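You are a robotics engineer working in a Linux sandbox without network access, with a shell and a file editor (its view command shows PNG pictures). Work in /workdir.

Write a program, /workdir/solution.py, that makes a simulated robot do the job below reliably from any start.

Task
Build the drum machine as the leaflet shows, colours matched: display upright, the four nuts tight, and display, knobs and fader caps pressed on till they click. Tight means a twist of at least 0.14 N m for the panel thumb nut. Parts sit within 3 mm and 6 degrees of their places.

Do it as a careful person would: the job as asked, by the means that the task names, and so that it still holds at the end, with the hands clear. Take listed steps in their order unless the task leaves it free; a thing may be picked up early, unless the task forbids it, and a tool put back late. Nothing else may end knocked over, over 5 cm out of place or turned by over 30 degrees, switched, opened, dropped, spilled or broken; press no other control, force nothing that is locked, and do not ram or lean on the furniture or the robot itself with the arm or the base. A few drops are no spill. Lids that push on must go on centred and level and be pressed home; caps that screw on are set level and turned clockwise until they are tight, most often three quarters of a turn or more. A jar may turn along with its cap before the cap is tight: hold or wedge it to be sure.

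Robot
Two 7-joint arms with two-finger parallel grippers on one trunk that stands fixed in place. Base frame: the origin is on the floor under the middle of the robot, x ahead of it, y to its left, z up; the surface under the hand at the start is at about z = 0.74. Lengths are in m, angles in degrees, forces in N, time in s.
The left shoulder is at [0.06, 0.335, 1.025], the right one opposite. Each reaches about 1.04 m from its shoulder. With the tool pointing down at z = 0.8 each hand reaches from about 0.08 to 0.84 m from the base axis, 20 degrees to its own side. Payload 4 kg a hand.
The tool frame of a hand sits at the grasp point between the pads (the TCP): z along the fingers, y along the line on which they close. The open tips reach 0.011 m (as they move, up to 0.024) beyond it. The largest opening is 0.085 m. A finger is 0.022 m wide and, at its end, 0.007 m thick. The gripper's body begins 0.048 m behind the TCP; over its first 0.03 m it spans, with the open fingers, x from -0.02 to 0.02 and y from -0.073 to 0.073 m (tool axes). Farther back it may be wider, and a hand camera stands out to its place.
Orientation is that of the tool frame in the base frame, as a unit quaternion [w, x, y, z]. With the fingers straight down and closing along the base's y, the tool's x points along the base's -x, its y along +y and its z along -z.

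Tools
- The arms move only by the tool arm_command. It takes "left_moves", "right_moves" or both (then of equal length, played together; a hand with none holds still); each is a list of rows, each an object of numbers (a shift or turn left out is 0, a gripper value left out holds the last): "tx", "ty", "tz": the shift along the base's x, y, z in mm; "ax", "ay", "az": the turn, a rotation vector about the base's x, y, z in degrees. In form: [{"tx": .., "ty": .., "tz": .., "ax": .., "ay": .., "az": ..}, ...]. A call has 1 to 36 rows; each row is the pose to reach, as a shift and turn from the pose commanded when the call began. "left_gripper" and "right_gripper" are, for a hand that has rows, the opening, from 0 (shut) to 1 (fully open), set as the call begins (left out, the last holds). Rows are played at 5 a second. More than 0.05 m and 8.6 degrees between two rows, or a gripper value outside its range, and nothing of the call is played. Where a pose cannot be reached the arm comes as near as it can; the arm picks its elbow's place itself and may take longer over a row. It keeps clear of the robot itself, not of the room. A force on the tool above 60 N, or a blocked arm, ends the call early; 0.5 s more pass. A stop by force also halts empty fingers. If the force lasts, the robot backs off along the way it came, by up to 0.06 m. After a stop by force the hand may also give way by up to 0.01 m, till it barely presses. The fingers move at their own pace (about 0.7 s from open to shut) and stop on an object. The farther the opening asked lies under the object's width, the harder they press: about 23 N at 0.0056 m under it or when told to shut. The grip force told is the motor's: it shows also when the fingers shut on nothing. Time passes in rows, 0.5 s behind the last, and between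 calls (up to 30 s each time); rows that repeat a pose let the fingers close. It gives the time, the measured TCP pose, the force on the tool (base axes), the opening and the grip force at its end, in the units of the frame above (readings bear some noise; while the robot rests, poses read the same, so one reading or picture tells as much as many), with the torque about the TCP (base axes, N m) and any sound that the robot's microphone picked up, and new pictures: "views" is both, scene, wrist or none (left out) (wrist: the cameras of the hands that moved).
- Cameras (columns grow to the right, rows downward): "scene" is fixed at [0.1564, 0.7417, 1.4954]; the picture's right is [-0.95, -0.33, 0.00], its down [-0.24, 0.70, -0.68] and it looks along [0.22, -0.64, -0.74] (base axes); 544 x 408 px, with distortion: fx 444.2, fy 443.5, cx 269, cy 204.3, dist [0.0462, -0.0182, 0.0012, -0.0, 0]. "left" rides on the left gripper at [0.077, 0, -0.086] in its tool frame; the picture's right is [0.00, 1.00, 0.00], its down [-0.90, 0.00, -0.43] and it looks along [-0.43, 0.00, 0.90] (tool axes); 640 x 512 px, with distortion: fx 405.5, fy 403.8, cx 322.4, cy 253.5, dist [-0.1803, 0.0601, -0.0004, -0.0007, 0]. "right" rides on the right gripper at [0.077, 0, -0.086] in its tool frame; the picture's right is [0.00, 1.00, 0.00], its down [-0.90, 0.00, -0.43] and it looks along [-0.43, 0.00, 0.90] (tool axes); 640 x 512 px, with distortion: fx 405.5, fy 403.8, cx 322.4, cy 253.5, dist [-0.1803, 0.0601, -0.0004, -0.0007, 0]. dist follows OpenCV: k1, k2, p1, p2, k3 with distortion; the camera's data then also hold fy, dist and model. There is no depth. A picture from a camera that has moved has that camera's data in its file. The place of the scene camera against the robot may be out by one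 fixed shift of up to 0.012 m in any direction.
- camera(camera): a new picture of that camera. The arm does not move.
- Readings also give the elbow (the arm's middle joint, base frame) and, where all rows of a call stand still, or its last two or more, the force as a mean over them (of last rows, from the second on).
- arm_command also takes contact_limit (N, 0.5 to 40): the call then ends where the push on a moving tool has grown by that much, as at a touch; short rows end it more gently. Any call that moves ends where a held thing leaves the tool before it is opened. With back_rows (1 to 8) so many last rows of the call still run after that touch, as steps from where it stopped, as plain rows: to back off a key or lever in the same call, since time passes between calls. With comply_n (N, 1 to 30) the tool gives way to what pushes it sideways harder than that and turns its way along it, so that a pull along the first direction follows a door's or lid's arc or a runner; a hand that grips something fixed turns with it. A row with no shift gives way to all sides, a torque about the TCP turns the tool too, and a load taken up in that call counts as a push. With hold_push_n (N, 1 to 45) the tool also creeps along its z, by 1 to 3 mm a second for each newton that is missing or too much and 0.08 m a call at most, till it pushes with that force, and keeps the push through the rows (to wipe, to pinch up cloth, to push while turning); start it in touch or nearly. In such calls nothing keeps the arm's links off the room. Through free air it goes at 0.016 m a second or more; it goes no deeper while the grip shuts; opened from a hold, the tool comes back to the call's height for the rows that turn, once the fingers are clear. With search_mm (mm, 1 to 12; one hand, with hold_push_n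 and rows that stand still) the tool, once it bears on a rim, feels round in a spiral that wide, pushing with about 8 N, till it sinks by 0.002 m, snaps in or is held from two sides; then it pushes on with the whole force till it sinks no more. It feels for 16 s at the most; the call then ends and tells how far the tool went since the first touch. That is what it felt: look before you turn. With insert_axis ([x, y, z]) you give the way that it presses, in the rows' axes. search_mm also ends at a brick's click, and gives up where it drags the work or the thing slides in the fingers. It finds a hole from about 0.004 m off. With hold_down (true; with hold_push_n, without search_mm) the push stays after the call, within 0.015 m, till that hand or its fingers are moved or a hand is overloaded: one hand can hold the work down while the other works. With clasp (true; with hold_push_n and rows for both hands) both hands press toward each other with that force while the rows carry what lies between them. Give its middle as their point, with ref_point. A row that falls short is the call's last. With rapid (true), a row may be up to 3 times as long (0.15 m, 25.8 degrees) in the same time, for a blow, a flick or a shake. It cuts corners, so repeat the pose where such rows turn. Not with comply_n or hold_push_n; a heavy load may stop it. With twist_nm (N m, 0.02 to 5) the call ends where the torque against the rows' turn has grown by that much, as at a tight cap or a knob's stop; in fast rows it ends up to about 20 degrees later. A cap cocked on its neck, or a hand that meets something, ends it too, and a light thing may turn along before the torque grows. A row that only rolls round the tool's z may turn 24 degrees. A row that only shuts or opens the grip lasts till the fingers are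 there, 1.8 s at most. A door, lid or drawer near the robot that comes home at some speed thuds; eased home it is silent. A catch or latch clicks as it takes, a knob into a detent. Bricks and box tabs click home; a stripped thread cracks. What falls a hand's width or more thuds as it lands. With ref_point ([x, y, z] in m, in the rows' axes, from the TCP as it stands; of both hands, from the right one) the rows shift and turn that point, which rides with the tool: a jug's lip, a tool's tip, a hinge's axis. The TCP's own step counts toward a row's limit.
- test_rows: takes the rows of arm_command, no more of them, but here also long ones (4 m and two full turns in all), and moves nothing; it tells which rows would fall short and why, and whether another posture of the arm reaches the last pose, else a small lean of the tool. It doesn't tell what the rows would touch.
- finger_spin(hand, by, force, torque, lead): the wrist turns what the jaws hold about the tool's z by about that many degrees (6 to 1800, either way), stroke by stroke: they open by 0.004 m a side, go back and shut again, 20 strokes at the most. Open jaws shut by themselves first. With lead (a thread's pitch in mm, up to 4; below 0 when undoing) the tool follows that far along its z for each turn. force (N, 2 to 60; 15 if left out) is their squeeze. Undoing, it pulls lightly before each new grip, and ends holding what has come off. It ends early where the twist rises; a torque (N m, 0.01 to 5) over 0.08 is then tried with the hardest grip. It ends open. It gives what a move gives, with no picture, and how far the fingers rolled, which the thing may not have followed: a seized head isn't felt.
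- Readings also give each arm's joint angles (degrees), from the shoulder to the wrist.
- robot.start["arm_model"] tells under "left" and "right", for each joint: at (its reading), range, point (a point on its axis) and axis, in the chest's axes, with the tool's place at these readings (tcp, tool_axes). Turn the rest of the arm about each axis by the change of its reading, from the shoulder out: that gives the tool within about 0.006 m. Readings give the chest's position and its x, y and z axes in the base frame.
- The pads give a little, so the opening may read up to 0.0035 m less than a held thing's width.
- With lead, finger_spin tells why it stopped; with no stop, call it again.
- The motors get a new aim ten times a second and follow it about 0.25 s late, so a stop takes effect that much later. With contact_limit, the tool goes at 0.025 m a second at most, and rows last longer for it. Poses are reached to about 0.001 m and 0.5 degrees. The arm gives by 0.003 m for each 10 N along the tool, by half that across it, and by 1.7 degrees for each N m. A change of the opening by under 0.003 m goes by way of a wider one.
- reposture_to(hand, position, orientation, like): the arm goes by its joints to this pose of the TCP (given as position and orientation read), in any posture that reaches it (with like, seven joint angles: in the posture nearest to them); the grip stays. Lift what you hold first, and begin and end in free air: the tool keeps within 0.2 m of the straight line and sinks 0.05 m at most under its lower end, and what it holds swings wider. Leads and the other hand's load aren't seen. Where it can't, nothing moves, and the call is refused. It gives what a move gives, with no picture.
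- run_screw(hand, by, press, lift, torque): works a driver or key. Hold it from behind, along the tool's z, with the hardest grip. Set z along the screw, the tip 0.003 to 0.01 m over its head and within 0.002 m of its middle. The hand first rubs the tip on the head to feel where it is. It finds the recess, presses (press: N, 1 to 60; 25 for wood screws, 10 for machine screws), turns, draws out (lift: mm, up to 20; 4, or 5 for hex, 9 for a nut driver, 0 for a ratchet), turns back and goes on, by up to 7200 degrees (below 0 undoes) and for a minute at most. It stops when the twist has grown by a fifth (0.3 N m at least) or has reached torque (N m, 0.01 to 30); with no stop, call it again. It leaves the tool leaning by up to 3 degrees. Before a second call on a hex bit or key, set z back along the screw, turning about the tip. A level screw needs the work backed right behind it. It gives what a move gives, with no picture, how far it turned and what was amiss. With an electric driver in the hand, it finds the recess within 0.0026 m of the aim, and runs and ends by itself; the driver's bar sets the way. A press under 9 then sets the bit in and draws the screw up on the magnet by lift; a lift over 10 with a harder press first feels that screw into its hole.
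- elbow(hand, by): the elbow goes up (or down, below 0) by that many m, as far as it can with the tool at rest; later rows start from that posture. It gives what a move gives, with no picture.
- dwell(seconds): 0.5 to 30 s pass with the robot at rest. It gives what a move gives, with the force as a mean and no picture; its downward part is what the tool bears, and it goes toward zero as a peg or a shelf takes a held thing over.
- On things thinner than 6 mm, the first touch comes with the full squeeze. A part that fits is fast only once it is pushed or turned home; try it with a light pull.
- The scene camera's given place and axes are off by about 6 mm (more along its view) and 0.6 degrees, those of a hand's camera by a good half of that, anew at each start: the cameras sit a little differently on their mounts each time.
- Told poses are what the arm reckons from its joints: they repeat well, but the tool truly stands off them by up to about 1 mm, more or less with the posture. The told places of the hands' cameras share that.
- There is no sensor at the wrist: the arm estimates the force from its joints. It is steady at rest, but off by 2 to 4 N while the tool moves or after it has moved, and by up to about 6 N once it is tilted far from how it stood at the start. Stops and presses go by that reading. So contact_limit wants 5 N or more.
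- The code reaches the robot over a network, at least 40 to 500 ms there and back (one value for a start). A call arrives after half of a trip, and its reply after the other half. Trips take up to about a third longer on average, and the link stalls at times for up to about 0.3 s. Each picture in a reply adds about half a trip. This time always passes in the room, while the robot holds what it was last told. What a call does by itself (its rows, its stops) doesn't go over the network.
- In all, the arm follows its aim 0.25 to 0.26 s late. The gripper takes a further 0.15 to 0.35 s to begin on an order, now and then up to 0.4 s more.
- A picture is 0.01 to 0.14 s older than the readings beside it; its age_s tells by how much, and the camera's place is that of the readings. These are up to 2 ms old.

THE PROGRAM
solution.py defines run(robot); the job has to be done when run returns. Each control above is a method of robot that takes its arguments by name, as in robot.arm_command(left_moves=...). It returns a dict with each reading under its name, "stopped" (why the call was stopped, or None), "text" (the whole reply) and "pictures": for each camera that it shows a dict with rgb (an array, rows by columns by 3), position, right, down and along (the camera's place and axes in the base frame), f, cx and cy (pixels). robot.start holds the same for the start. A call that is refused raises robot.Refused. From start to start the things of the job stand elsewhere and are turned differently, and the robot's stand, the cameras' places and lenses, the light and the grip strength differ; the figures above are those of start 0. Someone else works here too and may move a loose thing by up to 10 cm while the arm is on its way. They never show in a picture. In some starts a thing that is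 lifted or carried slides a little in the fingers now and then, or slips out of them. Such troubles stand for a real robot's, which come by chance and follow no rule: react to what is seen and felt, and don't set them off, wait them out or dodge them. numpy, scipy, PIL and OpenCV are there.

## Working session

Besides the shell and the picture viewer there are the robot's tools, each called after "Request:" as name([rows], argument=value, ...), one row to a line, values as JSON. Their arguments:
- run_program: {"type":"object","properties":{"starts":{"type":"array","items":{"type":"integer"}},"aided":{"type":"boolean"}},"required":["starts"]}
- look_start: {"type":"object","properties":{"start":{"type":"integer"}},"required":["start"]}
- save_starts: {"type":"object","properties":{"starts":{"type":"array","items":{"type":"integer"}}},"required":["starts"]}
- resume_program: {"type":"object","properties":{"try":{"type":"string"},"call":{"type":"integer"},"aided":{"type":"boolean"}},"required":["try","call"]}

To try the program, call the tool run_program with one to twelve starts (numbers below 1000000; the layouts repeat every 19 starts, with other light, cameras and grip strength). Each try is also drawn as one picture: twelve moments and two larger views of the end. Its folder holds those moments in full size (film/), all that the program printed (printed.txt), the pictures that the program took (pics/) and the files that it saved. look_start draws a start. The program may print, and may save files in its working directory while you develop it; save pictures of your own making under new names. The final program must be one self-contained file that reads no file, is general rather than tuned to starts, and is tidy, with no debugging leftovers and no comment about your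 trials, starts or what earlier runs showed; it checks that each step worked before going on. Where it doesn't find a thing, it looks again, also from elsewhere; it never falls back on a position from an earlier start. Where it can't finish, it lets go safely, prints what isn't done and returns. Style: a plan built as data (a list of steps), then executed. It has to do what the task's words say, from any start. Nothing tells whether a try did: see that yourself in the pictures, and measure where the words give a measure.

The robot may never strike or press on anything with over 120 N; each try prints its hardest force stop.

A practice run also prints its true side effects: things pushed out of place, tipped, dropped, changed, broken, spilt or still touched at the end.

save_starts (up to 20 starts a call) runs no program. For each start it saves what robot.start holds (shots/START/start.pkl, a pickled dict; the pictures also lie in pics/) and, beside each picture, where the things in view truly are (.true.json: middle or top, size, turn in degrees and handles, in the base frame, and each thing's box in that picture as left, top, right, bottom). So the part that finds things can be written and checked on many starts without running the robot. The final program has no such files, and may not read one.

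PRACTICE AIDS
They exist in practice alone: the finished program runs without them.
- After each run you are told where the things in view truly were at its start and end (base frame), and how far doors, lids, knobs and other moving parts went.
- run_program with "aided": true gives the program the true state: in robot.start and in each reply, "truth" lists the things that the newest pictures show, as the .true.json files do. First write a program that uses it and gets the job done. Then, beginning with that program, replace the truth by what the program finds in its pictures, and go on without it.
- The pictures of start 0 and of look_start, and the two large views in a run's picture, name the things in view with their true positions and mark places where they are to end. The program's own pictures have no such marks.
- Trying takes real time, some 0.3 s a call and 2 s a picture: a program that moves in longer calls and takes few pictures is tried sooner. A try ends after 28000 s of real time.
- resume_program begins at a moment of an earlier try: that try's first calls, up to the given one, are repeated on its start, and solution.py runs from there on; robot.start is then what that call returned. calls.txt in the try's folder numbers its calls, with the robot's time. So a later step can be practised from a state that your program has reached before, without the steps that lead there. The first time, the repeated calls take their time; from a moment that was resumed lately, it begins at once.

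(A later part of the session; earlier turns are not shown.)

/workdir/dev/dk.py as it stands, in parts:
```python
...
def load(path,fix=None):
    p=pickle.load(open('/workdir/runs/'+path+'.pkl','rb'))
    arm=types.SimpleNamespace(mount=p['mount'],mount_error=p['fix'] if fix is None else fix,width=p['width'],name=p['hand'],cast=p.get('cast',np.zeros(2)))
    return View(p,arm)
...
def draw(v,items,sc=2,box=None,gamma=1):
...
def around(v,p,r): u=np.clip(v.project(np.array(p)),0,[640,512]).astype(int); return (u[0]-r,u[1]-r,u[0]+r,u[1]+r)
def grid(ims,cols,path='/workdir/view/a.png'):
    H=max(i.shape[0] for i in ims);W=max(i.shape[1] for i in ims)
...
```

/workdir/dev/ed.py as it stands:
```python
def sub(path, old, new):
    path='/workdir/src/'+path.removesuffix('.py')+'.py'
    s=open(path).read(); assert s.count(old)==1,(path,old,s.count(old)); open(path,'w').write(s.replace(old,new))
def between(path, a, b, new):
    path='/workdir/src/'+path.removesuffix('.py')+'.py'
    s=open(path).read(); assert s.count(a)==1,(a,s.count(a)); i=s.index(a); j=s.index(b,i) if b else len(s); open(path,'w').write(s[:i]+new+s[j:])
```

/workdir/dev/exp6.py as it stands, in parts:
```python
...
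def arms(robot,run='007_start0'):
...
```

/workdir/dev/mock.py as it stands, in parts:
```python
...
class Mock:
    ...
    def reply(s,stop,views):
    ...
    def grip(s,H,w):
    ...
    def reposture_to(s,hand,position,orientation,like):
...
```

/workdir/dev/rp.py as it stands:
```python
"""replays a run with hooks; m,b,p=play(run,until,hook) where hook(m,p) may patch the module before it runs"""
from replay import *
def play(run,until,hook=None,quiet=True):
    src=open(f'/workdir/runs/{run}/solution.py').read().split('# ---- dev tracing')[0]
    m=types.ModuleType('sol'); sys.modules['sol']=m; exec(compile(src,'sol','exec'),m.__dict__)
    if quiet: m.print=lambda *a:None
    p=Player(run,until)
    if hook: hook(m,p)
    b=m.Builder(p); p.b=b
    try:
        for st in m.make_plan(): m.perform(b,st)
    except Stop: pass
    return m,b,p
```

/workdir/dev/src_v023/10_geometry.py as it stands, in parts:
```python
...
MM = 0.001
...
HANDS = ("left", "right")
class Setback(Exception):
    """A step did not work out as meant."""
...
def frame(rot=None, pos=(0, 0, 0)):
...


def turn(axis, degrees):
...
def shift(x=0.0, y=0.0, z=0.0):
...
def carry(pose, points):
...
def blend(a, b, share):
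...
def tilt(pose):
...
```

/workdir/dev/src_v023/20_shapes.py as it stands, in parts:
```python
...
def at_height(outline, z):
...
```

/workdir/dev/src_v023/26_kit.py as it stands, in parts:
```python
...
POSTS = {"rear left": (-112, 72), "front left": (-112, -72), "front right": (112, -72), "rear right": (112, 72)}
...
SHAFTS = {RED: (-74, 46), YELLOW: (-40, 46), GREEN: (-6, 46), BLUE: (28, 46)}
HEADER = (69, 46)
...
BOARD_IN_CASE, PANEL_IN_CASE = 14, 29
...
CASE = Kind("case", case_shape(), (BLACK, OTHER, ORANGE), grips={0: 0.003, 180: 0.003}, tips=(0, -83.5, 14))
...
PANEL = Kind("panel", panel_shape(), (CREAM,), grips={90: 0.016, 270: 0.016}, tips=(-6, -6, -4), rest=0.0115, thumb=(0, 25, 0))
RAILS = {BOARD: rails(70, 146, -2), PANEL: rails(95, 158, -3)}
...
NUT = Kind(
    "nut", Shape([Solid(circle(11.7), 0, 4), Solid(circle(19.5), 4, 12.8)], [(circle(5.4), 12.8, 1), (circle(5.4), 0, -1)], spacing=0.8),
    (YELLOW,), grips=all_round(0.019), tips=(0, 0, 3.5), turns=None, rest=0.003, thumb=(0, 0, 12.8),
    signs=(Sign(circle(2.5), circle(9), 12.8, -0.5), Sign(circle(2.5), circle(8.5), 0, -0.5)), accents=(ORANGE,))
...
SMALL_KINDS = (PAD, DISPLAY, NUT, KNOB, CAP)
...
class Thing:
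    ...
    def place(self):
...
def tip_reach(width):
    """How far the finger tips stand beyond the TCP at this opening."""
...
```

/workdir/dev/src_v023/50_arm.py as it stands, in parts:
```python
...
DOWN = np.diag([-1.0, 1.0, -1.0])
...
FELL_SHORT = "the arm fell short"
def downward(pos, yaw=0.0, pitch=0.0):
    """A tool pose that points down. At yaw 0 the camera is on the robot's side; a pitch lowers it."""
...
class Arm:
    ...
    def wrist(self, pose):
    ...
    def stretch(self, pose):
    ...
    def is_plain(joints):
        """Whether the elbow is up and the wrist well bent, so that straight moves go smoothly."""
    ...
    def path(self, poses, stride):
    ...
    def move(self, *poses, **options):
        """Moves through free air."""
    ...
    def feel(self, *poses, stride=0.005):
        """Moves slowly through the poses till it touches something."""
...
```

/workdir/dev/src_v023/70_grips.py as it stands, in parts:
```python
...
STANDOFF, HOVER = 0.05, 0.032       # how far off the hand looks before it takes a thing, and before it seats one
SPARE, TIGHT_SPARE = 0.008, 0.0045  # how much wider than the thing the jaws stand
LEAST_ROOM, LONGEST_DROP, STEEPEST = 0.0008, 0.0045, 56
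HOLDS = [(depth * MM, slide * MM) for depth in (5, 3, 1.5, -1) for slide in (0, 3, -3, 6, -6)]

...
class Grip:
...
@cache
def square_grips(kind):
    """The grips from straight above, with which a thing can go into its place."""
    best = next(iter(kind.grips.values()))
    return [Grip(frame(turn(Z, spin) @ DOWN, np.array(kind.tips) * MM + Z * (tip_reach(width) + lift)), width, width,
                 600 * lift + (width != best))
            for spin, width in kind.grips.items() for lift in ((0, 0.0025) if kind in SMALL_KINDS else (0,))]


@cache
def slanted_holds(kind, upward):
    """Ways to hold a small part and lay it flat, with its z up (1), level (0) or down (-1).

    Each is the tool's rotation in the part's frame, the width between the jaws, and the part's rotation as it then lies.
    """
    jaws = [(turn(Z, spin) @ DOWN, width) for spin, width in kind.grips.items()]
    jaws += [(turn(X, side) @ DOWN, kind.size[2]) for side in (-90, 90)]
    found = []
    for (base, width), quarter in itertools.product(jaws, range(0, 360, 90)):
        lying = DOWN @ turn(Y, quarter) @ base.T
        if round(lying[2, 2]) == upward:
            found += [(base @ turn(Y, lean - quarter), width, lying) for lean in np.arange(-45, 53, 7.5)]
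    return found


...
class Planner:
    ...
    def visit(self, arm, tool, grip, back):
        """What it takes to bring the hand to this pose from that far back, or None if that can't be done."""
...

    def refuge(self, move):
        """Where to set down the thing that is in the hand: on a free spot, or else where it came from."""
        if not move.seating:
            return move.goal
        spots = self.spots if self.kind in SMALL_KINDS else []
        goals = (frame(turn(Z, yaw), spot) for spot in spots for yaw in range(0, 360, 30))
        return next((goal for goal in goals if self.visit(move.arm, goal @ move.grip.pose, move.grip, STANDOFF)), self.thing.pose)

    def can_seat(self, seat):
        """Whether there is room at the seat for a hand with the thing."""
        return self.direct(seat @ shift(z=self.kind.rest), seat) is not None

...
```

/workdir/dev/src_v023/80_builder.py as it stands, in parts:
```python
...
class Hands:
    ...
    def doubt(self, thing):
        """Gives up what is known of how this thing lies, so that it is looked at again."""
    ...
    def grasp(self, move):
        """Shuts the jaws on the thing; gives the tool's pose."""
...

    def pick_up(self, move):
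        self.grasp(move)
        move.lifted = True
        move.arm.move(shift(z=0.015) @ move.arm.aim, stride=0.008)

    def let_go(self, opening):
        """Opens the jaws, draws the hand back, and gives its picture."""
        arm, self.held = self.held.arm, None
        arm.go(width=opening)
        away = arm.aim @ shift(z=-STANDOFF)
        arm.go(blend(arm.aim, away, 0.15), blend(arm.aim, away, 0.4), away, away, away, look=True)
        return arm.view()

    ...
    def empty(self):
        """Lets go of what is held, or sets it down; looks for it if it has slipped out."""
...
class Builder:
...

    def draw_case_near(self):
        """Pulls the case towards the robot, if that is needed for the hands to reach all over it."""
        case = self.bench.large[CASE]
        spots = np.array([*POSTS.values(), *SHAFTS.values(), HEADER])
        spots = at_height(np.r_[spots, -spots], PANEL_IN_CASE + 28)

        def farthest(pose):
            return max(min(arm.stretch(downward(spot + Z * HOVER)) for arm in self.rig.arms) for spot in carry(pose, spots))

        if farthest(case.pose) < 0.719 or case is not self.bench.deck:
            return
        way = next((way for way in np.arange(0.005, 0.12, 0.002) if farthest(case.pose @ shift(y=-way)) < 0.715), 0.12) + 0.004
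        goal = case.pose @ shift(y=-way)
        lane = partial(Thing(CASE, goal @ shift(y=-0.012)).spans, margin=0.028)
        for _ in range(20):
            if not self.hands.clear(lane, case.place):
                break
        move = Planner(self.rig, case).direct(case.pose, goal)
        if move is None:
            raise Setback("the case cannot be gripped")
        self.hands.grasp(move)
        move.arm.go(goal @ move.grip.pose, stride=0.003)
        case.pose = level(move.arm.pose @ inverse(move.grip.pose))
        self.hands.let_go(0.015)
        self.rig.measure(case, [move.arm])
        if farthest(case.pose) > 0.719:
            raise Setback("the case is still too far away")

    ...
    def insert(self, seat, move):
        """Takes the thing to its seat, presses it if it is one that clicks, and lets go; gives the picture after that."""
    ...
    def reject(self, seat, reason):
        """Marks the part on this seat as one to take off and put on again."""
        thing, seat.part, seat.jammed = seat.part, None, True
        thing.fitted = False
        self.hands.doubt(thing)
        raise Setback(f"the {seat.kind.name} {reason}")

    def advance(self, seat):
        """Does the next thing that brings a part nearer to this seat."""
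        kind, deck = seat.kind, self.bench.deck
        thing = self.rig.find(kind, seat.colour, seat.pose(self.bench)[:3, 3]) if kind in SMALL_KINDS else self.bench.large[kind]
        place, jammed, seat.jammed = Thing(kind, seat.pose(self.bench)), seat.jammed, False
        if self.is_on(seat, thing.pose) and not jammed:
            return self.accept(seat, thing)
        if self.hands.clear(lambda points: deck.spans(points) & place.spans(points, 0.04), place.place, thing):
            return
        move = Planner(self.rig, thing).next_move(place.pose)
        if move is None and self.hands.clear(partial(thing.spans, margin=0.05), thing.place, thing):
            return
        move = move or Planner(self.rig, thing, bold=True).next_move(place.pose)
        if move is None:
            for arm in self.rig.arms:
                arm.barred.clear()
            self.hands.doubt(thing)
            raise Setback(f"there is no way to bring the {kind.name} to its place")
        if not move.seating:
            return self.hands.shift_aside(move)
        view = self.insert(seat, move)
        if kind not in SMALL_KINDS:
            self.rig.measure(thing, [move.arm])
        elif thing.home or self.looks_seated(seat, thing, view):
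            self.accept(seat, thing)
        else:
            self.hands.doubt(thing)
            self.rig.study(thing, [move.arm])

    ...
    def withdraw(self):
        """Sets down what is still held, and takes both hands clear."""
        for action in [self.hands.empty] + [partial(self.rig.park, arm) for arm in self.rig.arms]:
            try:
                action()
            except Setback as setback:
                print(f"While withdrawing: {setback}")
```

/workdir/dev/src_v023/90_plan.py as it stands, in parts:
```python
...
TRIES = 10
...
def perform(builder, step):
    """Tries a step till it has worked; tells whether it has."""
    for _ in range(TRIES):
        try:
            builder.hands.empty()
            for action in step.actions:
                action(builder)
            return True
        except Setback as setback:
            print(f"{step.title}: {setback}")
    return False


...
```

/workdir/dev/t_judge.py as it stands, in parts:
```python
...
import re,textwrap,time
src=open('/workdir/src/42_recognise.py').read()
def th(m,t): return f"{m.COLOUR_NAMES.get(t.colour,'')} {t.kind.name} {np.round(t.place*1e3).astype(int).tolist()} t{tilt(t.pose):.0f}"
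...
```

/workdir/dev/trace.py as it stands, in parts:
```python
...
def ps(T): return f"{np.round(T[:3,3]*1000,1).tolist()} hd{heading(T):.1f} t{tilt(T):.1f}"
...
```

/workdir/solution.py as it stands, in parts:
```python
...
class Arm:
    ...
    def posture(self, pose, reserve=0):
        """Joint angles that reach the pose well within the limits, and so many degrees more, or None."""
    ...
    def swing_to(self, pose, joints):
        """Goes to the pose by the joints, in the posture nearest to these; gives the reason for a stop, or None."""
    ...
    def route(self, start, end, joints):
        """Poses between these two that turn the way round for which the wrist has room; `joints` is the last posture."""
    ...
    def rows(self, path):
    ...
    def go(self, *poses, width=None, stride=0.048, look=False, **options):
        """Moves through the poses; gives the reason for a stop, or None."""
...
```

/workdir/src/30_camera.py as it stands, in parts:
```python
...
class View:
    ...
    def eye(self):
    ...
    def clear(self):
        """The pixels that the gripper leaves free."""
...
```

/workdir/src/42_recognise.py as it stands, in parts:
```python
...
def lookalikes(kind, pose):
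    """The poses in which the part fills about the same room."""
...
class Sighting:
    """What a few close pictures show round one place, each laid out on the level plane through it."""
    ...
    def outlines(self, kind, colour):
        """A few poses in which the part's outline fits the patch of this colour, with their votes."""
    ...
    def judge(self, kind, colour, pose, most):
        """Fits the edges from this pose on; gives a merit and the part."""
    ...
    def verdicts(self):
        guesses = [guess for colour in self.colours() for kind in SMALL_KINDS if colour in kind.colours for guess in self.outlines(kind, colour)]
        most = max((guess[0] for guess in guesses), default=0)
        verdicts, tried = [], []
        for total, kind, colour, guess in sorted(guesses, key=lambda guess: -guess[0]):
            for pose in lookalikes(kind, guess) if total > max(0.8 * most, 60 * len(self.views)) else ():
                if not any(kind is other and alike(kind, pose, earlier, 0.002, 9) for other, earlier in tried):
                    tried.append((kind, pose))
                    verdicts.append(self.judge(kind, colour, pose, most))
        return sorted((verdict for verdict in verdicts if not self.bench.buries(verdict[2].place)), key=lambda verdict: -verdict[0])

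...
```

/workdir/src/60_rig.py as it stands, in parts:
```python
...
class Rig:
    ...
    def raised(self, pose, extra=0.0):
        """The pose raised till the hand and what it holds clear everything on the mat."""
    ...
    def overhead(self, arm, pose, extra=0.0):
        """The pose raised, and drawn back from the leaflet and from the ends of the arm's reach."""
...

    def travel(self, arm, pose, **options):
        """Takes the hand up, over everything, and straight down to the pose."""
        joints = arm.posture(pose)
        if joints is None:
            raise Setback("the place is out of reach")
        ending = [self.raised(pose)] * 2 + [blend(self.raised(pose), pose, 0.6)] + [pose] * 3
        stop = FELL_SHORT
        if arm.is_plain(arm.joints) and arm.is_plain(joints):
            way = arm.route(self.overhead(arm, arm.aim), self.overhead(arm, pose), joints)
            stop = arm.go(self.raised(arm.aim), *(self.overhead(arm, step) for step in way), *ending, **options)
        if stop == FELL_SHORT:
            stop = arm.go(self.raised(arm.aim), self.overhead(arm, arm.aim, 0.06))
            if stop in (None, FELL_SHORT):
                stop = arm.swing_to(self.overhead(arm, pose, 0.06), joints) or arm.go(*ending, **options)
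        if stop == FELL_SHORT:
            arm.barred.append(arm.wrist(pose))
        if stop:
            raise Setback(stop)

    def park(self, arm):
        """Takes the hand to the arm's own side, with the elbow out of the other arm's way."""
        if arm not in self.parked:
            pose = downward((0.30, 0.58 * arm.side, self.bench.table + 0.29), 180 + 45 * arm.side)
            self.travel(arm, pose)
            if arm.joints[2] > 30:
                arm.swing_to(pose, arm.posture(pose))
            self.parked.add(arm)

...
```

```bash
cd /workdir; awk '/#32[0-9]\]|#33[0-9]\]|#34[0-9]\]|#35[0-9]\]|#36[0-9]\]/' runs/023_start41/log.txt | cut -c1-200; echo; awk '/#16[6-9]\]|#17[0-9]\]|#18[0-9]\]|#19[0-9]\]/' runs/023_start51/log.txt | cut -c1-200
```

```text
[1126 #321]     grasped w0.0185
[1130 #323]     in hand [-0.1, -0.0, 0.1] hd0.0 t0.0
[1130 #323]     confirm>deck s0.84 [-1.5, 0.5, 0.3] hd-0.2 t0.0
[1136 #325]     arm_comma right {'hold_push_n': 10} [683.1, -114.3, 809.6] F [-2.3, -0.4, 10.0] w 0.0185 []
[1142 #326]     arm_comma right {'hold_push_n': 10, 'search_mm': 3} [682.7, -114.6, 809.1] F [1.6, -0.7, 1.7] w 0.0185 ['the right tool went since the first touch: [-0.0004, -0.0002, -0.0005]', 'stopp
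[1142 #326]     lowered True [-0.8, 0.6, 4.2] hd0.3 t1.3 F[1.6, -0.7, 1.7]
[1145 #328]     looks_seated>deck s0.81 [-0.2, -0.3, -0.2] hd0.0 t0.0
[1145 #328]     looks_seated s0.77 [-1.9, -2.4, -2.6] hd0.2 t0.0
[1145 #328]     does not look seated
[1153 #330]     study>deck s0.84 [0.0, 0.4, 0.3] hd-0.0 t0.0
[1153 #330]     seen 2v at [684, -114, 784]: 1.00 e0.27 yellow nut [684, -114, 789] t107 | 0.96 e0.32 yellow nut [685, -115, 790] t55
[1157 #331]     study>deck s0.83 [0.1, -0.0, -0.0] hd-0.0 t0.0
[1157 #331]     seen 3v at [684, -114, 784]: 1.05 e0.25 yellow nut [684, -114, 789] t111 | 0.96 e0.37 yellow nut [684, -115, 790] t56
[1168 #333]     seen 2v at [494, -146, 758]: 1.92 e0.74 red knob [494, -146, 758] t0 | 1.62 e0.81 red knob [494, -146, 757] t180
[1175 #335]     seen 2v at [398, -253, 758]: 1.87 e0.70 green knob [399, -254, 758] t0 | 1.58 e0.77 green knob [399, -254, 757] t180
[1182 #337]     seen 2v at [337, -7, 749]: 1.89 e0.68 blue knob [338, -6, 750] t0 | 1.54 e0.73 blue knob [338, -6, 748] t180
[1202 #342]     study>deck s0.87 [-0.0, -0.2, -0.2] hd0.1 t0.0
[1202 #342]     seen 2v at [681, -120, 787]: 1.49 e0.68 yellow nut [684, -114, 789] t0 | 1.47 e0.42 yellow knob [685, -113, 789] t166
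[1207 #343]     study>deck s0.88 [-0.0, -0.0, 0.1] hd-0.0 t0.0
[1207 #343]     seen 3v at [681, -120, 787]: 1.47 e0.65 yellow nut [684, -114, 789] t2 | 1.46 e0.65 yellow nut [684, -114, 789] t1
[1212 #344]     confirm>deck s0.83 [0.4, 0.2, 0.2] hd0.0 t0.0
[1216 #346]     grasped w0.0185
[1229 #350]     arm_comma right {'twist_nm': 0.35} [684.1, -113.0, 805.2] F [2.1, 1.7, 0.6] w 0.0196 Tz 0.14 j7 -122 []
[1243 #354]     arm_comma right {'twist_nm': 0.35} [683.8, -113.1, 805.2] F [1.8, 2.4, 0.2] w 0.0185 Tz 0.12 j7 -119 []
[1257 #358]     arm_comma right {'twist_nm': 0.35} [683.9, -113.6, 804.5] F [-0.1, 2.1, 1.0] w 0.0185 Tz -0.03 j7 -118 []
[1270 #362]     arm_comma right {'twist_nm': 0.35} [683.3, -114.6, 804.4] F [0.9, 1.7, 0.5] w 0.0185 Tz 0.07 j7 -119 []
[1284 #366]     arm_comma right {'twist_nm': 0.35} [683.4, -114.4, 804.2] F [-1.2, 1.6, 0.5] w 0.0185 Tz 0.0 j7 -121 []

[502 #167]     in hand [-0.2, -0.1, 0.1] hd0.0 t0.0
[502 #167]     confirm>deck s0.60 [1.4, -0.4, 0.3] hd-0.1 t0.0
[507 #169]     arm_comma left {'hold_push_n': 10} [653.1, 102.2, 810.2] F [-3.8, 0.7, 9.7] w 0.0197 []
[514 #170]     arm_comma left {'hold_push_n': 10, 'search_mm': 3} [649.2, 102.3, 809.6] F [0.8, -1.6, -0.4] w 0.0187 ['the left tool went since the first touch: [-0.0036, 0.0001, -0.0004]', 'stopped i
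[514 #170]     lowered True [-2.7, 1.8, 4.5] hd0.1 t1.6 F[0.8, -1.6, -0.4]
[517 #172]     looks_seated>deck s0.75 [-0.1, -0.6, -0.2] hd0.5 t0.0
[517 #172]     looks_seated s0.68 [1.8, -3.8, -5.7] hd-5.2 t0.0
[517 #172]     does not look seated
[524 #174]     study>deck s0.79 [0.3, -0.3, -0.3] hd0.0 t0.0
[524 #174]     seen 2v at [653, 101, 784]: 1.52 e0.41 yellow knob [651, 102, 787] t174 | 1.50 e0.39 yellow knob [650, 102, 787] t170
[528 #175]     study>deck s0.81 [-0.0, -0.0, 0.0] hd-0.0 t0.0
[528 #175]     seen 3v at [653, 101, 784]: 1.45 e0.35 yellow knob [650, 101, 787] t170 | 1.45 e0.34 yellow knob [651, 102, 787] t175
[536 #177]     seen 2v at [340, -34, 749]: 1.81 e0.63 yellow nut [338, -34, 745] t2 | 1.71 e0.58 yellow nut [338, -34, 745] t7
[536 #177]   removal yellow knob [650, 101, 788] t170: [448.0, 34.0, 767.3] hd0.0 t180.0
[543 #178]     confirm s0.36 [-0.5, 0.3, 0.0] hd-14.2 t2.4
[550 #182] !! SETBACK the grip did not take
[557 #184]     study>deck s0.82 [-0.2, 0.0, -0.3] hd-0.0 t0.0
[557 #184]     seen 2v at [650, 101, 788]: 1.09 e0.32 yellow nut [652, 101, 789] t24 | 0.81 e0.24 yellow nut [650, 101, 790] t96
[562 #185]     study>deck s0.78 [-0.0, -0.0, -0.1] hd0.0 t0.0
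[562 #185]     seen 3v at [650, 101, 788]: 1.28 e0.56 yellow nut [651, 102, 788] t4 | 1.28 e0.39 yellow nut [651, 101, 788] t19
[566 #186]     confirm>deck s0.70 [-0.6, 0.1, 0.2] hd-0.1 t0.0
[570 #188]     grasped w0.0197
[582 #192]     arm_comma left {'twist_nm': 0.35} [651.6, 103.0, 803.6] F [-1.7, -1.8, -1.5] w 0.0185 Tz -0.04 j7 108 []
[594 #196]     arm_comma left {'twist_nm': 0.35} [651.4, 102.9, 804.2] F [-1.3, -1.8, -0.5] w 0.0185 Tz 0.08 j7 109 []
```

```bash
cd /workdir/dev; cat > /tmp/s41.py <<'EOF'
import sys; sys.path.insert(0,'/workdir/dev')
from rp import *
run,call=sys.argv[1],int(sys.argv[2])
keep={}
def hook(m,p):
    rec=m.Sighting.recognise
    def recognise(s):
        if p.n==call: keep['s']=s; raise Stop
        return rec(s)
    m.Sighting.recognise=recognise
m,b,p=play(run,call+2,hook); s=keep['s']
for g in s.outlines(m.NUT,m.YELLOW): print(round(g[0]),ps(g[3]@shift(*m.NUT.middle)))
pose=frame(None,np.r_[s.place[:2],s.place[2]-0.0064+0.003])
print(s.judge(m.NUT,m.YELLOW,pose,max(g[0] for g in s.outlines(m.NUT,m.YELLOW)))[:2])
best=s.verdicts()[0][2]
grid([draw(v,[(m.NUT.shape,best.pose)],4,around(v,s.place,45)) for v in s.views]+[cv2.resize(PAL[l],(360,360),interpolation=0) for l in s.labels],len(s.views))
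EOF
python3 /tmp/s41.py 023_start41 331
```

```text
521 [ 684.16 -115.12  790.3 ] hd 5.00 tilt 65.00
496 [ 683.46 -114.42  788.8 ] hd 0.00 tilt 112.50
497 [ 684.86 -113.72  789.5 ] hd -127.50 tilt 90.00
527 [ 684.16 -115.92  790.3 ] hd 115.48 tilt 62.42
412 [ 684.16 -113.72  788.1 ] hd 0.00 tilt 0.00
(np.float64(1.3130432429993166), 0.6811568598185851)
```

View /workdir/view/a.png

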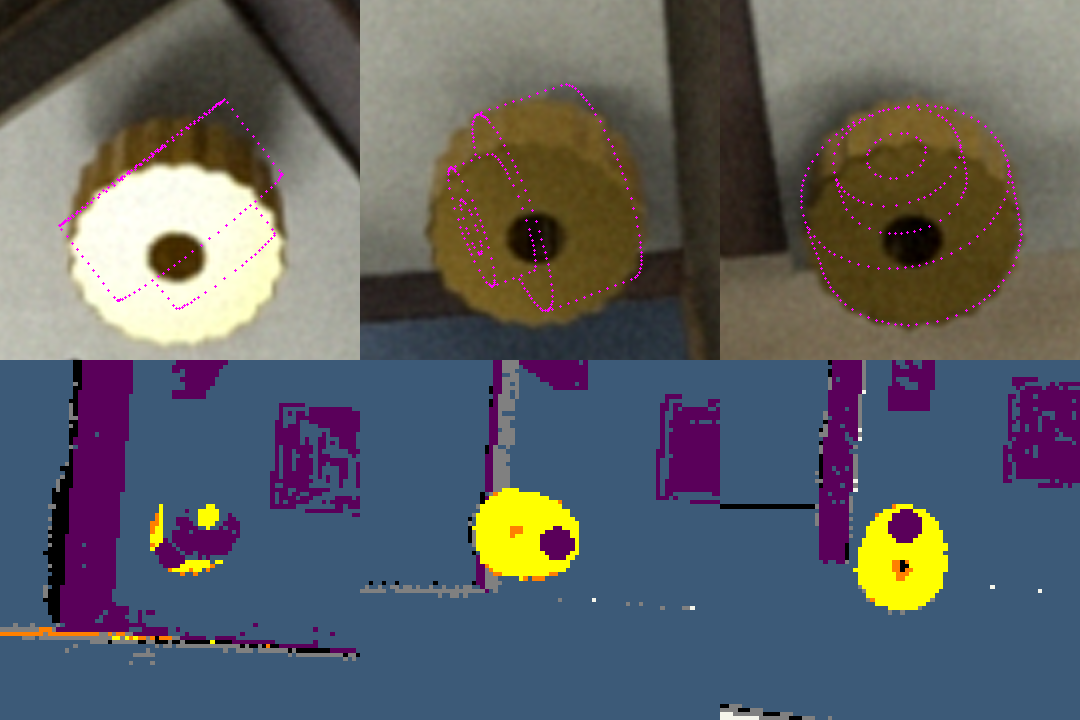

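```bash
cd /workdir/dev; python3 - <<'EOF'
from ed import *
sub('42_recognise','''            for pose in lookalikes(kind, guess) if total > max(0.8 * most, 60 * len(self.views)) else ():
''','''            least = max((0.65 if tilt(guess) < 1 else 0.8) * most, 60 * len(self.views))
            for pose in lookalikes(kind, guess) if total > least else ():
''')
EOF
cd /workdir; grep -n "REFUSED" runs/02[23]_*/log.txt | cut -c1-300 | head -20; n=$(grep -n "REFUSED" runs/023_start55/log.txt | head -1 | cut -d: -f1); sed -n "$((n-22)),$((n+14))p" runs/023_start55/log.txt | cut -c1-220
```

```text
runs/023_start55/log.txt:268:[1665 #461] REFUSED reposture_to it found no way there; nothing moved
[1555 #424]     confirm s0.21 [-0.8, -0.8, -0.0] hd-1.5 t0.0
[1555 #424] !! SETBACK the knob is not where it was
[1563 #426]     seen 2v at [300, -246, 744]: 1.94 e0.79 blue knob [305, -247, 749] t2 | 1.88 e0.71 blue knob [305, -247, 749] t2
[1563 #426]   plan blue knob [305, -247, 749] t0: left stage [368.0, -82.0, 749.2] hd0.0 t0.0 cost1.8 w0.018/0.022 lean0
[1569 #427]     confirm s0.78 [0.2, -0.1, -0.0] hd1.3 t0.0
[1574 #429]     grasped w0.0176
[1594 #436]     seen 2v at [368, -82, 758]: 1.99 e0.79 blue knob [368, -82, 758] t1 | 1.61 e0.85 blue knob [368, -82, 756] t179
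[1594 #436]   plan blue knob [368, -82, 758] t0: left seat cost0.1 w0.018/0.026 lean0
[1600 #437]     confirm s0.79 [-0.1, 0.2, 0.0] hd-2.6 t0.0
[1604 #439]     grasped w0.0176
[1610 #441]     in hand [0.0, 0.6, 0.4] hd-0.0 t0.0
[1610 #441]     confirm>deck s0.82 [0.1, 0.2, 0.3] hd0.0 t0.0
[1613 #442]     lowered True [0.3, -0.6, 1.7] hd-0.1 t0.1 F[0.5, 0.7, 2.6]
[1615 #443]     arm_comma left {'hold_push_n': 13} [575.5, 61.1, 807.3] F [-3.8, 2.1, 13.0] w 0.0176 ['heard: snap']
[1620 #445] STEP fit the left fader cap
[1620 #445]   plan  fader cap [294, -156, 746] t90: left stage [367.8, -43.5, 755.0] hd60.0 t90.0 cost0.4 w0.020/0.028 lean1
[1627 #446]     confirm s0.73 [0.0, 0.7, 0.7] hd0.0 t1.2
[1631 #448]     grasped w0.02
[1651 #455]     seen 2v at [364, -50, 755]: 1.65 e0.72  fader cap [363, -51, 755] t88 | 1.47 e0.64  fader cap [363, -51, 755] t95
[1651 #455]   plan  fader cap [363, -51, 755] t88: left stage [372.0, -42.0, 751.6] hd60.0 t0.0 cost1.3 w0.020/0.028 lean43
[1657 #456]     confirm s0.79 [-0.0, 0.2, -0.4] hd-0.0 t0.3
[1662 #458]     grasped w0.02
[1665 #461] REFUSED reposture_to it found no way there; nothing moved
[1665 #461] !! SETBACK the arm fell short
[1667 #462] !! SETBACK the place is out of reach
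[1668 #463] !! SETBACK the place is out of reach
[1669 #464] !! SETBACK the place is out of reach
[1670 #465] !! SETBACK the place is out of reach
[1671 #466] !! SETBACK the place is out of reach
[1673 #467] !! SETBACK the place is out of reach
[1674 #468] !! SETBACK the place is out of reach
[1675 #469] !! SETBACK the place is out of reach
[1676 #470] !! SETBACK the place is out of reach
[1676 #470] FAILED STEP fit the left fader cap
[1676 #470] STEP fit the middle fader cap
[1677 #471] !! SETBACK the place is out of reach
[1678 #472] !! SETBACK the place is out of reach
```

```bash
cd /workdir/dev; python3 - <<'EOF'
from rp import *
m,b,p=play('023_start55',463)
for n in range(454,463):
    r=p.R.all[n]; name,k=p.sent[n]
    if isinstance(r,str): print(n,name,{a:np.round(v,3) if not isinstance(v,str) else v for a,v in k.items()},r); continue
    print(n,name,np.round(np.array(r['left_position'])*1e3),np.round(r['left_joint angles']),np.round(r['left_elbow'],2),'R',np.round(r['right_elbow'],2),np.round(r['right_position'],2))
print(b.rig.arms[0].limits)
EOF
grep -c reposture ../runs/023_*/log.txt
```

```text
454 arm_command [364. -50. 810.] [ 58.  40.  10.  97.  -9.  44. 134.] [0.21 0.1  1.35] R [ 0.1  -0.36  1.44] [ 0.3  -0.58  1.03]
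455 arm_command [365. -50. 810.] [ 89.  58.  69.  98. -59.  68.  54.] [ 0.08 -0.03  1.24] R [ 0.1  -0.36  1.44] [ 0.3  -0.58  1.03]
456 arm_command [339. -93. 812.] [102.  92. 100.  65. -52. 101. -90.] [-0.01 -0.08  1.  ] R [ 0.1  -0.36  1.44] [ 0.3  -0.58  1.03]
457 arm_command [356. -63. 775.] [103.  96.  98.  72. -55.  95. -86.] [-0.02 -0.08  0.98] R [ 0.1  -0.36  1.44] [ 0.3  -0.58  1.03]
458 arm_command [356. -64. 776.] [103.  96.  98.  72. -55.  95. -86.] [-0.02 -0.08  0.98] R [ 0.1  -0.36  1.44] [ 0.3  -0.58  1.03]
459 arm_command [357. -64. 790.] [102.  95.  99.  72. -54.  96. -86.] [-0.02 -0.08  0.98] R [ 0.1  -0.36  1.44] [ 0.3  -0.58  1.03]
460 arm_command [357. -64. 912.] [101.  85. 105.  68. -46. 102. -80.] [-0.01 -0.08  1.06] R [ 0.1  -0.36  1.44] [ 0.3  -0.58  1.03]
461 reposture_to {'hand': 'left', 'position': array([ 0.363, -0.059,  0.911]), 'orientation': array([ 0.331, -0.462,  0.8  ,  0.191]), 'like': array([ 65.871,  62.115, -11.761,  68.335,  40.484,  88.485,  29.912])} it found no way there; nothing moved
462 arm_command [357. -64. 912.] [101.  85. 105.  68. -46. 102. -80.] [-0.01 -0.08  1.06] R [ 0.1  -0.36  1.44] [ 0.3  -0.58  1.03]
[[-175.  175.]
 [-126.  126.]
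 [-175.  175.]
 [   2.  145.]
 [-175.  175.]
 [-117.  117.]
 [-175.  175.]]
../runs/023_start38/log.txt:6
../runs/023_start41/log.txt:4
../runs/023_start46/log.txt:8
../runs/023_start47/log.txt:6
../runs/023_start48/log.txt:13
../runs/023_start49/log.txt:8
../runs/023_start50/log.txt:5
../runs/023_start51/log.txt:5
../runs/023_start52/log.txt:14
../runs/023_start54/log.txt:6
../runs/023_start55/log.txt:6
../runs/023_start56/log.txt:4
```

```bash
cd /workdir; sed -n 458,464p runs/023_start55/calls.txt | cut -c1-120; cat src/[1-8]*.py > solution.py; cat >> solution.py <<'EOF'

def run(robot):
    def show(r,t): print(t,np.round(np.array(r['left_position'])*1e3),np.round(r['left_joint angles']),np.round(r['left_elbow'],2),r['stopped'],r['left_grip_width'],round(r['time']))
    show(robot.start,'start')
    r=robot.elbow(hand='left',by=0.4); show(r,'elbow'); print(r['text'][:600])
    try:
        r=robot.reposture_to(hand='left',position=[0.363,-0.059,0.911],orientation=[0.331,-0.462,0.8,0.191],like=[65.871,62.115,-11.761,68.335,40.484,88.485,29.912]); show(r,'swing')
    except robot.Refused as e: print('refused',e)
    r=robot.elbow(hand='left',by=0.4); show(r,'elbow')
EOF
```

```text
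458 1662.2 s arm_command
459 1663.6 s arm_command
460 1665.4 s arm_command
461 1666.9 s arm_command
462 1668.1 s arm_command
463 1669.2 s arm_command
464 1670.3 s arm_command
```

Request:
resume_program(try="023_start55", call=460)

```text
start 55: the program ran to its end; ended at 1669 s after 3 calls; force stops 0; side effects: drums fader2 is still touched; picture: runs/024_start55/film.png
truly, at the start (base frame, m): drum machine case middle [0.53, 0.09, 0.769], turned -90.0 degrees; drum circuit board middle [0.55, 0.38, 0.776], turned -90.0 degrees; red drum pad middle [0.349, 0.489, 0.759], turned 147.0 degrees; orange drum pad middle [0.413, 0.447, 0.759], turned 105.0 degrees; yellow drum pad middle [0.402, 0.138, 0.759], turned -138.0 degrees; red drum pad middle [0.331, 0.392, 0.759], turned -75.0 degrees; orange drum pad middle [0.289, 0.459, 0.75], turned 124.0 degrees; yellow drum pad middle [0.302, 0.138, 0.756], turned -51.0 degrees; drum machine panel middle [0.547, -0.2, 0.777], turned -90.0 degrees; tempo display middle [0.411, 0.521, 0.756], turned 107.0 degrees; panel thumb nut middle [0.299, 0.242, 0.746], turned -37.0 degrees; panel thumb nut middle [0.369, -0.174, 0.755], turned 46.0 degrees; panel thumb nut middle [0.357, -0.04, 0.755], turned -51.0 degrees; panel thumb nut middle [0.303, 0.194, 0.749], turned -153.0 degrees; red encoder knob middle [0.285, -0.042, 0.749], turned -50.0 degrees; yellow encoder knob middle [0.333, 0.05, 0.758], turned 43.0 degrees
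truly, at the end (base frame, m): drum machine case middle [0.529, 0.09, 0.769], turned -90.0 degrees; drum circuit board middle [0.529, 0.09, 0.776], turned -90.0 degrees; red drum pad middle [0.479, 0.162, 0.774], turned 90.0 degrees; orange drum pad middle [0.523, 0.118, 0.774], turned 0.0 degrees; yellow drum pad middle [0.523, 0.074, 0.774], turned -90.0 degrees; red drum pad middle [0.523, 0.162, 0.774], turned -89.0 degrees; orange drum pad middle [0.479, 0.118, 0.774], turned 90.0 degrees; yellow drum pad middle [0.479, 0.074, 0.774], turned -180.0 degrees; drum machine panel middle [0.529, 0.09, 0.791], turned -90.0 degrees; tempo display middle [0.575, 0.021, 0.772], turned -90.0 degrees; panel thumb nut middle [0.457, -0.022, 0.784], turned -102.0 degrees; panel thumb nut middle [0.601, -0.022, 0.784], turned 21.0 degrees; panel thumb nut middle [0.457, 0.202, 0.784], turned -37.0 degrees; panel thumb nut middle [0.601, 0.202, 0.784], turned 139.0 degrees; red encoder knob middle [0.575, 0.164, 0.788], turned -17.0 degrees; yellow encoder knob middle [0.575, 0.13, 0.788], turned 77.0 degrees
start [357. -64. 912.] [101.  85. 105.  68. -46. 102. -80.] [-0.01 -0.08  1.06] None 0.02 1665
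elbow [357. -64. 912.] [102.  72.  82.  69. -28.  92. -92.] [-0.01 -0.07  1.15] None 0.02 1667
time: 1667.4
left_position: [0.357, -0.0637, 0.9119]
left_orientation: [-0.183, 0.81, 0.456, 0.32]
left_contact_force: [-1.1, -0.1, 0.7]
left_ft_torque: [0.17, -0.08, -0.07]
left_grip_width: 0.02
left_finger_force: 43.3
left_joint angles: [101.6, 72.4, 82.3, 68.6, -27.6, 91.9, -92.4]
left_elbow: [-0.0111, -0.067, 1.146]
left hand out of reach, approached as far as the arm can: row 1
right_position: [0.2997, -0.5792, 1.0304]
right_orientation: [-0.002, 0.925, -0.38, 0.001]
right_contact_force: [-1.8, 0.0, 0.2]
right_ft_torque: [-0.05, -0.26, -0.04]
right_grip_width: 0.0275
right_finger_force: 0
refused it found no way there; nothing moved
elbow [357. -64. 912.] [102.  72.  82.  69. -28.  92. -92.] [-0.01 -0.07  1.15] None 0.02 1669
```

```bash
cd /workdir; cat src/[1-8]*.py > solution.py; cat >> solution.py <<'EOF'

def run(robot):
    def show(t): print(t,np.round(arm.pose[:3,3]*1e3),np.round(arm.joints),np.round(arm.reply['left_elbow'],2),arm.reply['stopped'],arm.width,round(arm.reply['time']))
    st=dict(robot.start); print(list(st))
    arm=Arm(robot,'left'); show('start')
    w,x,y,z=[0.331,-0.462,0.8,0.191]; goal=frame(Rotation.from_quat([x,y,z,w]).as_matrix(),[0.363,-0.059,0.911])
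    joints=arm.posture(goal); print(joints)
    way=arm.route(arm.aim,goal,joints)
    print(robot.test_rows(left_moves=arm.rows(arm.path(way,0.048)))['text'][:800])
    print(arm.go(*way)); show('straight')
    low=shift(z=-0.09)@goal
    print(arm.go(low)); show('down')
    print(arm.go(goal)); show('up')
    print(arm.swing_to(goal,joints)); show('swing')
EOF
```

```text
(no output)
```

Request:
resume_program(try="023_start55", call=460)

```text
start 55: the program ran to its end; ended at 1679 s after 5 calls; force stops 0; side effects: drums fader2 is still touched; picture: runs/025_start55/film.png
truly, at the start (base frame, m): drum machine case middle [0.53, 0.09, 0.769], turned -90.0 degrees; drum circuit board middle [0.55, 0.38, 0.776], turned -90.0 degrees; red drum pad middle [0.349, 0.489, 0.759], turned 147.0 degrees; orange drum pad middle [0.413, 0.447, 0.759], turned 105.0 degrees; yellow drum pad middle [0.402, 0.138, 0.759], turned -138.0 degrees; red drum pad middle [0.331, 0.392, 0.759], turned -75.0 degrees; orange drum pad middle [0.289, 0.459, 0.75], turned 124.0 degrees; yellow drum pad middle [0.302, 0.138, 0.756], turned -51.0 degrees; drum machine panel middle [0.547, -0.2, 0.777], turned -90.0 degrees; tempo display middle [0.411, 0.521, 0.756], turned 107.0 degrees; panel thumb nut middle [0.299, 0.242, 0.746], turned -37.0 degrees; panel thumb nut middle [0.369, -0.174, 0.755], turned 46.0 degrees; panel thumb nut middle [0.357, -0.04, 0.755], turned -51.0 degrees; panel thumb nut middle [0.303, 0.194, 0.749], turned -153.0 degrees; red encoder knob middle [0.285, -0.042, 0.749], turned -50.0 degrees; yellow encoder knob middle [0.333, 0.05, 0.758], turned 43.0 degrees
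truly, at the end (base frame, m): drum machine case middle [0.529, 0.09, 0.769], turned -90.0 degrees; drum circuit board middle [0.529, 0.09, 0.776], turned -90.0 degrees; red drum pad middle [0.479, 0.162, 0.774], turned 90.0 degrees; orange drum pad middle [0.523, 0.118, 0.774], turned 0.0 degrees; yellow drum pad middle [0.523, 0.074, 0.774], turned -90.0 degrees; red drum pad middle [0.523, 0.162, 0.774], turned -89.0 degrees; orange drum pad middle [0.479, 0.118, 0.774], turned 90.0 degrees; yellow drum pad middle [0.479, 0.074, 0.774], turned -180.0 degrees; drum machine panel middle [0.529, 0.09, 0.791], turned -90.0 degrees; tempo display middle [0.575, 0.021, 0.772], turned -90.0 degrees; panel thumb nut middle [0.457, -0.022, 0.784], turned -102.0 degrees; panel thumb nut middle [0.601, -0.022, 0.784], turned 21.0 degrees; panel thumb nut middle [0.457, 0.202, 0.784], turned -37.0 degrees; panel thumb nut middle [0.601, 0.202, 0.784], turned 139.0 degrees; red encoder knob middle [0.575, 0.164, 0.788], turned -17.0 degrees; yellow encoder knob middle [0.575, 0.13, 0.788], turned 77.0 degrees
['stopped', 'text', 'time', 'left_position', 'left_orientation', 'left_contact_force', 'left_ft_torque', 'left_grip_width', 'left_finger_force', 'left_joint angles', 'left_elbow', 'right_position', 'right_orientation', 'right_contact_force', 'right_ft_torque', 'right_grip_width', 'right_finger_force', 'right_joint angles', 'right_elbow', "left joints allow a turn about the tool's z of", 'chest position', 'chest axes', 'pictures', 'arm_model']
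start [357. -64. 912.] [101.  85. 105.  68. -46. 102. -80.] [-0.01 -0.08  1.06] None 0.02 1665
[ 65.46586008  53.45259595 -12.68981178  65.67827241  39.68335398
  97.82031316  36.1421675 ]
every row is in reach
None
straight [362. -60. 910.] [96. 63. 60. 67. -9. 88. 73.] [ 0.03 -0.05  1.21] None 0.02 1672
None
down [363. -58. 821.] [ 96.  71.  58.  70. -14.  80.  70.] [ 0.03 -0.07  1.16] None 0.02 1673
None
up [363. -60. 911.] [96. 63. 60. 67. -9. 88. 73.] [ 0.03 -0.05  1.21] None 0.02 1674
None
swing [363. -59. 911.] [ 66.  53. -12.  66.  39.  97.  36.] [0.2  0.03 1.28] None 0.02 1679
```

```bash
cd /workdir/dev; python3 - <<'EOF'
from ed import *
between('60_rig','    def travel(self, arm, pose, **options):','    def park(self, arm):','''    def way_over(self, arm, pose, joints):
        """Poses that lead up from where the hand is, and straight over everything to above the pose."""
        way = arm.route(self.overhead(arm, arm.aim), self.overhead(arm, pose), joints)
        return [self.raised(arm.aim), *(self.overhead(arm, step) for step in way)]

    def swing_over(self, arm, pose, joints):
        """Takes the hand above the pose by the joints, or straight if they find no way; gives the reason for a stop, or None."""
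        swing = partial(arm.swing_to, self.overhead(arm, pose, 0.06), joints)
        stop = arm.go(self.raised(arm.aim), self.overhead(arm, arm.aim, 0.06))
        if stop in (None, FELL_SHORT):
            stop = swing()
        if stop == FELL_SHORT:
            stop = arm.go(*self.way_over(arm, pose, joints))
        return swing() if stop == FELL_SHORT else stop

    def travel(self, arm, pose, **options):
        """Takes the hand up, over everything, and straight down to the pose."""
        joints = arm.posture(pose)
        if joints is None:
            raise Setback("the place is out of reach")
        ending = [self.raised(pose)] * 2 + [blend(self.raised(pose), pose, 0.6)] + [pose] * 3
        stop = FELL_SHORT
        if arm.is_plain(arm.joints) and arm.is_plain(joints):
            stop = arm.go(*self.way_over(arm, pose, joints), *ending, **options)
        if stop == FELL_SHORT:
            stop = self.swing_over(arm, pose, joints) or arm.go(*ending, **options)
        if stop:
            arm.barred.append(arm.wrist(pose))
            raise Setback(stop)

    def lift_bars(self):
        """Lets the arms try again for the places that they have not got to."""
        for arm in self.arms:
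            arm.barred.clear()

''')
between('70_grips','    def refuge(self, move):','    def can_seat(self, seat):','''    def refuge(self, move):
        """Where to set down the thing that is in the hand: on a free spot, or else where it came from."""
        goals, laid = [], np.eye(4)
        if not move.seating:
            goals, laid = [move.goal], shift(*-carry(move.goal, self.kind.middle)[:2], -self.rig.bench.mat.pose[2, 3]) @ move.goal
        if self.kind in SMALL_KINDS:
            goals += [frame(turn(Z, yaw), spot) @ laid for spot in self.spots for yaw in range(0, 360, 30)]
        return next((goal for goal in goals if self.visit(move.arm, goal @ move.grip.pose, move.grip, STANDOFF)), self.thing.pose)

''')
sub('80_builder','''            for arm in self.rig.arms:
                arm.barred.clear()
            self.hands.doubt(thing)''','''            self.hands.doubt(thing)''')
between('80_builder','    def pick_up(self, move):','    def let_go(self, opening):','''    def pick_up(self, move):
        """Grips the thing and lifts it a little; lets it down again if it holds fast."""
        self.grasp(move)
        arm, start, move.lifted = move.arm, move.arm.aim, True
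        stop = arm.go(shift(z=0.015) @ start, stride=0.008)
        if stop or (arm.force[2] < -6 and arm.pose[2, 3] - start[2, 3] < 0.0125):
            arm.feel(start)
            move.lifted = False
            self.empty()
            raise Setback("what the hand took holds fast")

''')
sub('90_plan','''    for _ in range(TRIES):
        try:
''','''    for count in range(TRIES):
        if count % 3 == 0:
            builder.rig.lift_bars()
        try:
''')
sub('80_builder','''        """Sets down what is still held, and takes both hands clear."""
        for action in [self.hands.empty] + [partial(self.rig.park, arm) for arm in self.rig.arms]:
''','''        """Sets down what is still held, and takes both hands clear."""
        for action in [self.rig.lift_bars, self.hands.empty, self.hands.empty] + [partial(self.rig.park, arm) for arm in self.rig.arms]:
''')
between('70_grips','@cache\ndef square_grips(kind):','@cache\ndef slanted_holds','''@cache
def square_grips(kind):
    """The grips from above with which a thing can go into its place. Board and panel allow a lean, which adds to the reach."""
    ways = [(0, 0.0)] + [(0, 0.0025)] * (kind in SMALL_KINDS)
    ways += [(lean, 0.011 * np.sin(np.radians(abs(lean))) - 0.0008) for lean in (5, -5, MOST_LEAN, -MOST_LEAN) if kind in RAILS]
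    best = next(iter(kind.grips.values()))
    return [Grip(frame(turn(Z, spin) @ DOWN @ turn(Y, lean), np.array(kind.tips) * MM + Z * lift) @ shift(z=-tip_reach(width)),
                 width, width, 600 * lift + 0.13 * abs(lean) + (width != best))
            for spin, width in kind.grips.items() for lean, lift in ways]


''')
sub('70_grips','LEAST_ROOM, LONGEST_DROP, STEEPEST = 0.0008, 0.0045, 56\n','LEAST_ROOM, LONGEST_DROP = 0.0008, 0.0045\nSTEEPEST, MOST_LEAN = 56, 10        # how far the hand may lean with a small part, and with board or panel\n')
between('80_builder','    def draw_case_near(self):','        if farthest(case.pose) < 0.719','''    def draw_case_near(self):
        """Pulls the case towards the robot, if that is needed for the hands to reach all over it."""
        case, arms = self.bench.large[CASE], self.rig.arms
        spots = np.array([*POSTS.values(), *SHAFTS.values(), HEADER])
        spots, middles = (at_height(np.r_[points, -points], PANEL_IN_CASE + 63) for points in (spots, np.array([PANEL.tips[:2]])))
        carriers = [min(arms, key=lambda arm: arm.stretch(downward(self.bench.large[kind].place))) for kind in RAILS]

        def farthest(pose):
            return max([min(arm.stretch(downward(spot)) for arm in arms) for spot in carry(pose, spots)] +
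                       [arm.stretch(downward(spot, 0, MOST_LEAN)) for arm in carriers for spot in carry(pose, middles)])

''')
EOF
cat > /tmp/lay2.py <<'EOF'
import sys,json; sys.path.insert(0,'/workdir/dev')
from dk import *
for s in range(19):
    th=json.load(open(glob.glob(f'/workdir/shots/{s}/pics/*scene.true.json')[0]))['things']
    d={t['name']:t for t in th}
    st=pickle.load(open(f'/workdir/shots/{s}/start.pkl','rb')); arms=[Arm(types.SimpleNamespace(start=st),h) for h in HANDS]
    c,b,p=(d[n] for n in ('drum machine case','drum circuit board','drum machine panel'))
    case=frame(turn(Z,c['yaw']%180-180),(*c['centre'][:2],.7487))
    spots = np.array([*POSTS.values(), *SHAFTS.values(), HEADER])
    spots, middles = (at_height(np.r_[points, -points], PANEL_IN_CASE + 63) for points in (spots, np.array([PANEL.tips[:2]])))
    carriers = [min(arms, key=lambda arm: arm.stretch(downward(t['centre']))) for t in (b,p)]
    f1=lambda pose:max([min(arm.stretch(downward(spot)) for arm in arms) for spot in carry(pose, spots)])
    f2=lambda pose:max([arm.stretch(downward(spot, 0, MOST_LEAN)) for arm in carriers for spot in carry(pose, middles)])
    far=lambda pose:max(f1(pose),f2(pose))
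    way = next((way for way in np.arange(0.005, 0.12, 0.002) if far(case @ shift(y=-way)) < 0.715), 0.12) + 0.004 if far(case)>=0.719 else 0
    print(s,c['centre'][:2],round(f1(case),3),round(f2(case),3),round(way,3))
EOF
python3 /tmp/lay2.py
```

```text
0 [0.53, 0.04] 0.621 0.576 0
1 [0.48, -0.06] 0.58 0.559 0
2 [0.595, 0.098] 0.7 0.659 0
3 [0.62, 0.004] 0.701 0.625 0
4 [0.53, 0.14] 0.636 0.645 0
5 [0.53, 0.09] 0.638 0.607 0
6 [0.48, -0.01] 0.583 0.526 0
7 [0.53, 0.14] 0.636 0.641 0
8 [0.591, 0.126] 0.69 0.672 0
9 [0.608, 0.144] 0.699 0.698 0
10 [0.68, -0.01] 0.756 0.681 0.053
11 [0.5, -0.014] 0.602 0.542 0
12 [0.642, 0.155] 0.731 0.732 0.027
13 [0.58, -0.01] 0.67 0.6 0
14 [0.53, 0.09] 0.639 0.608 0
15 [0.53, 0.09] 0.64 0.608 0
16 [0.541, -0.006] 0.638 0.569 0
17 [0.53, 0.09] 0.641 0.609 0
18 [0.633, 0.038] 0.71 0.654 0
```

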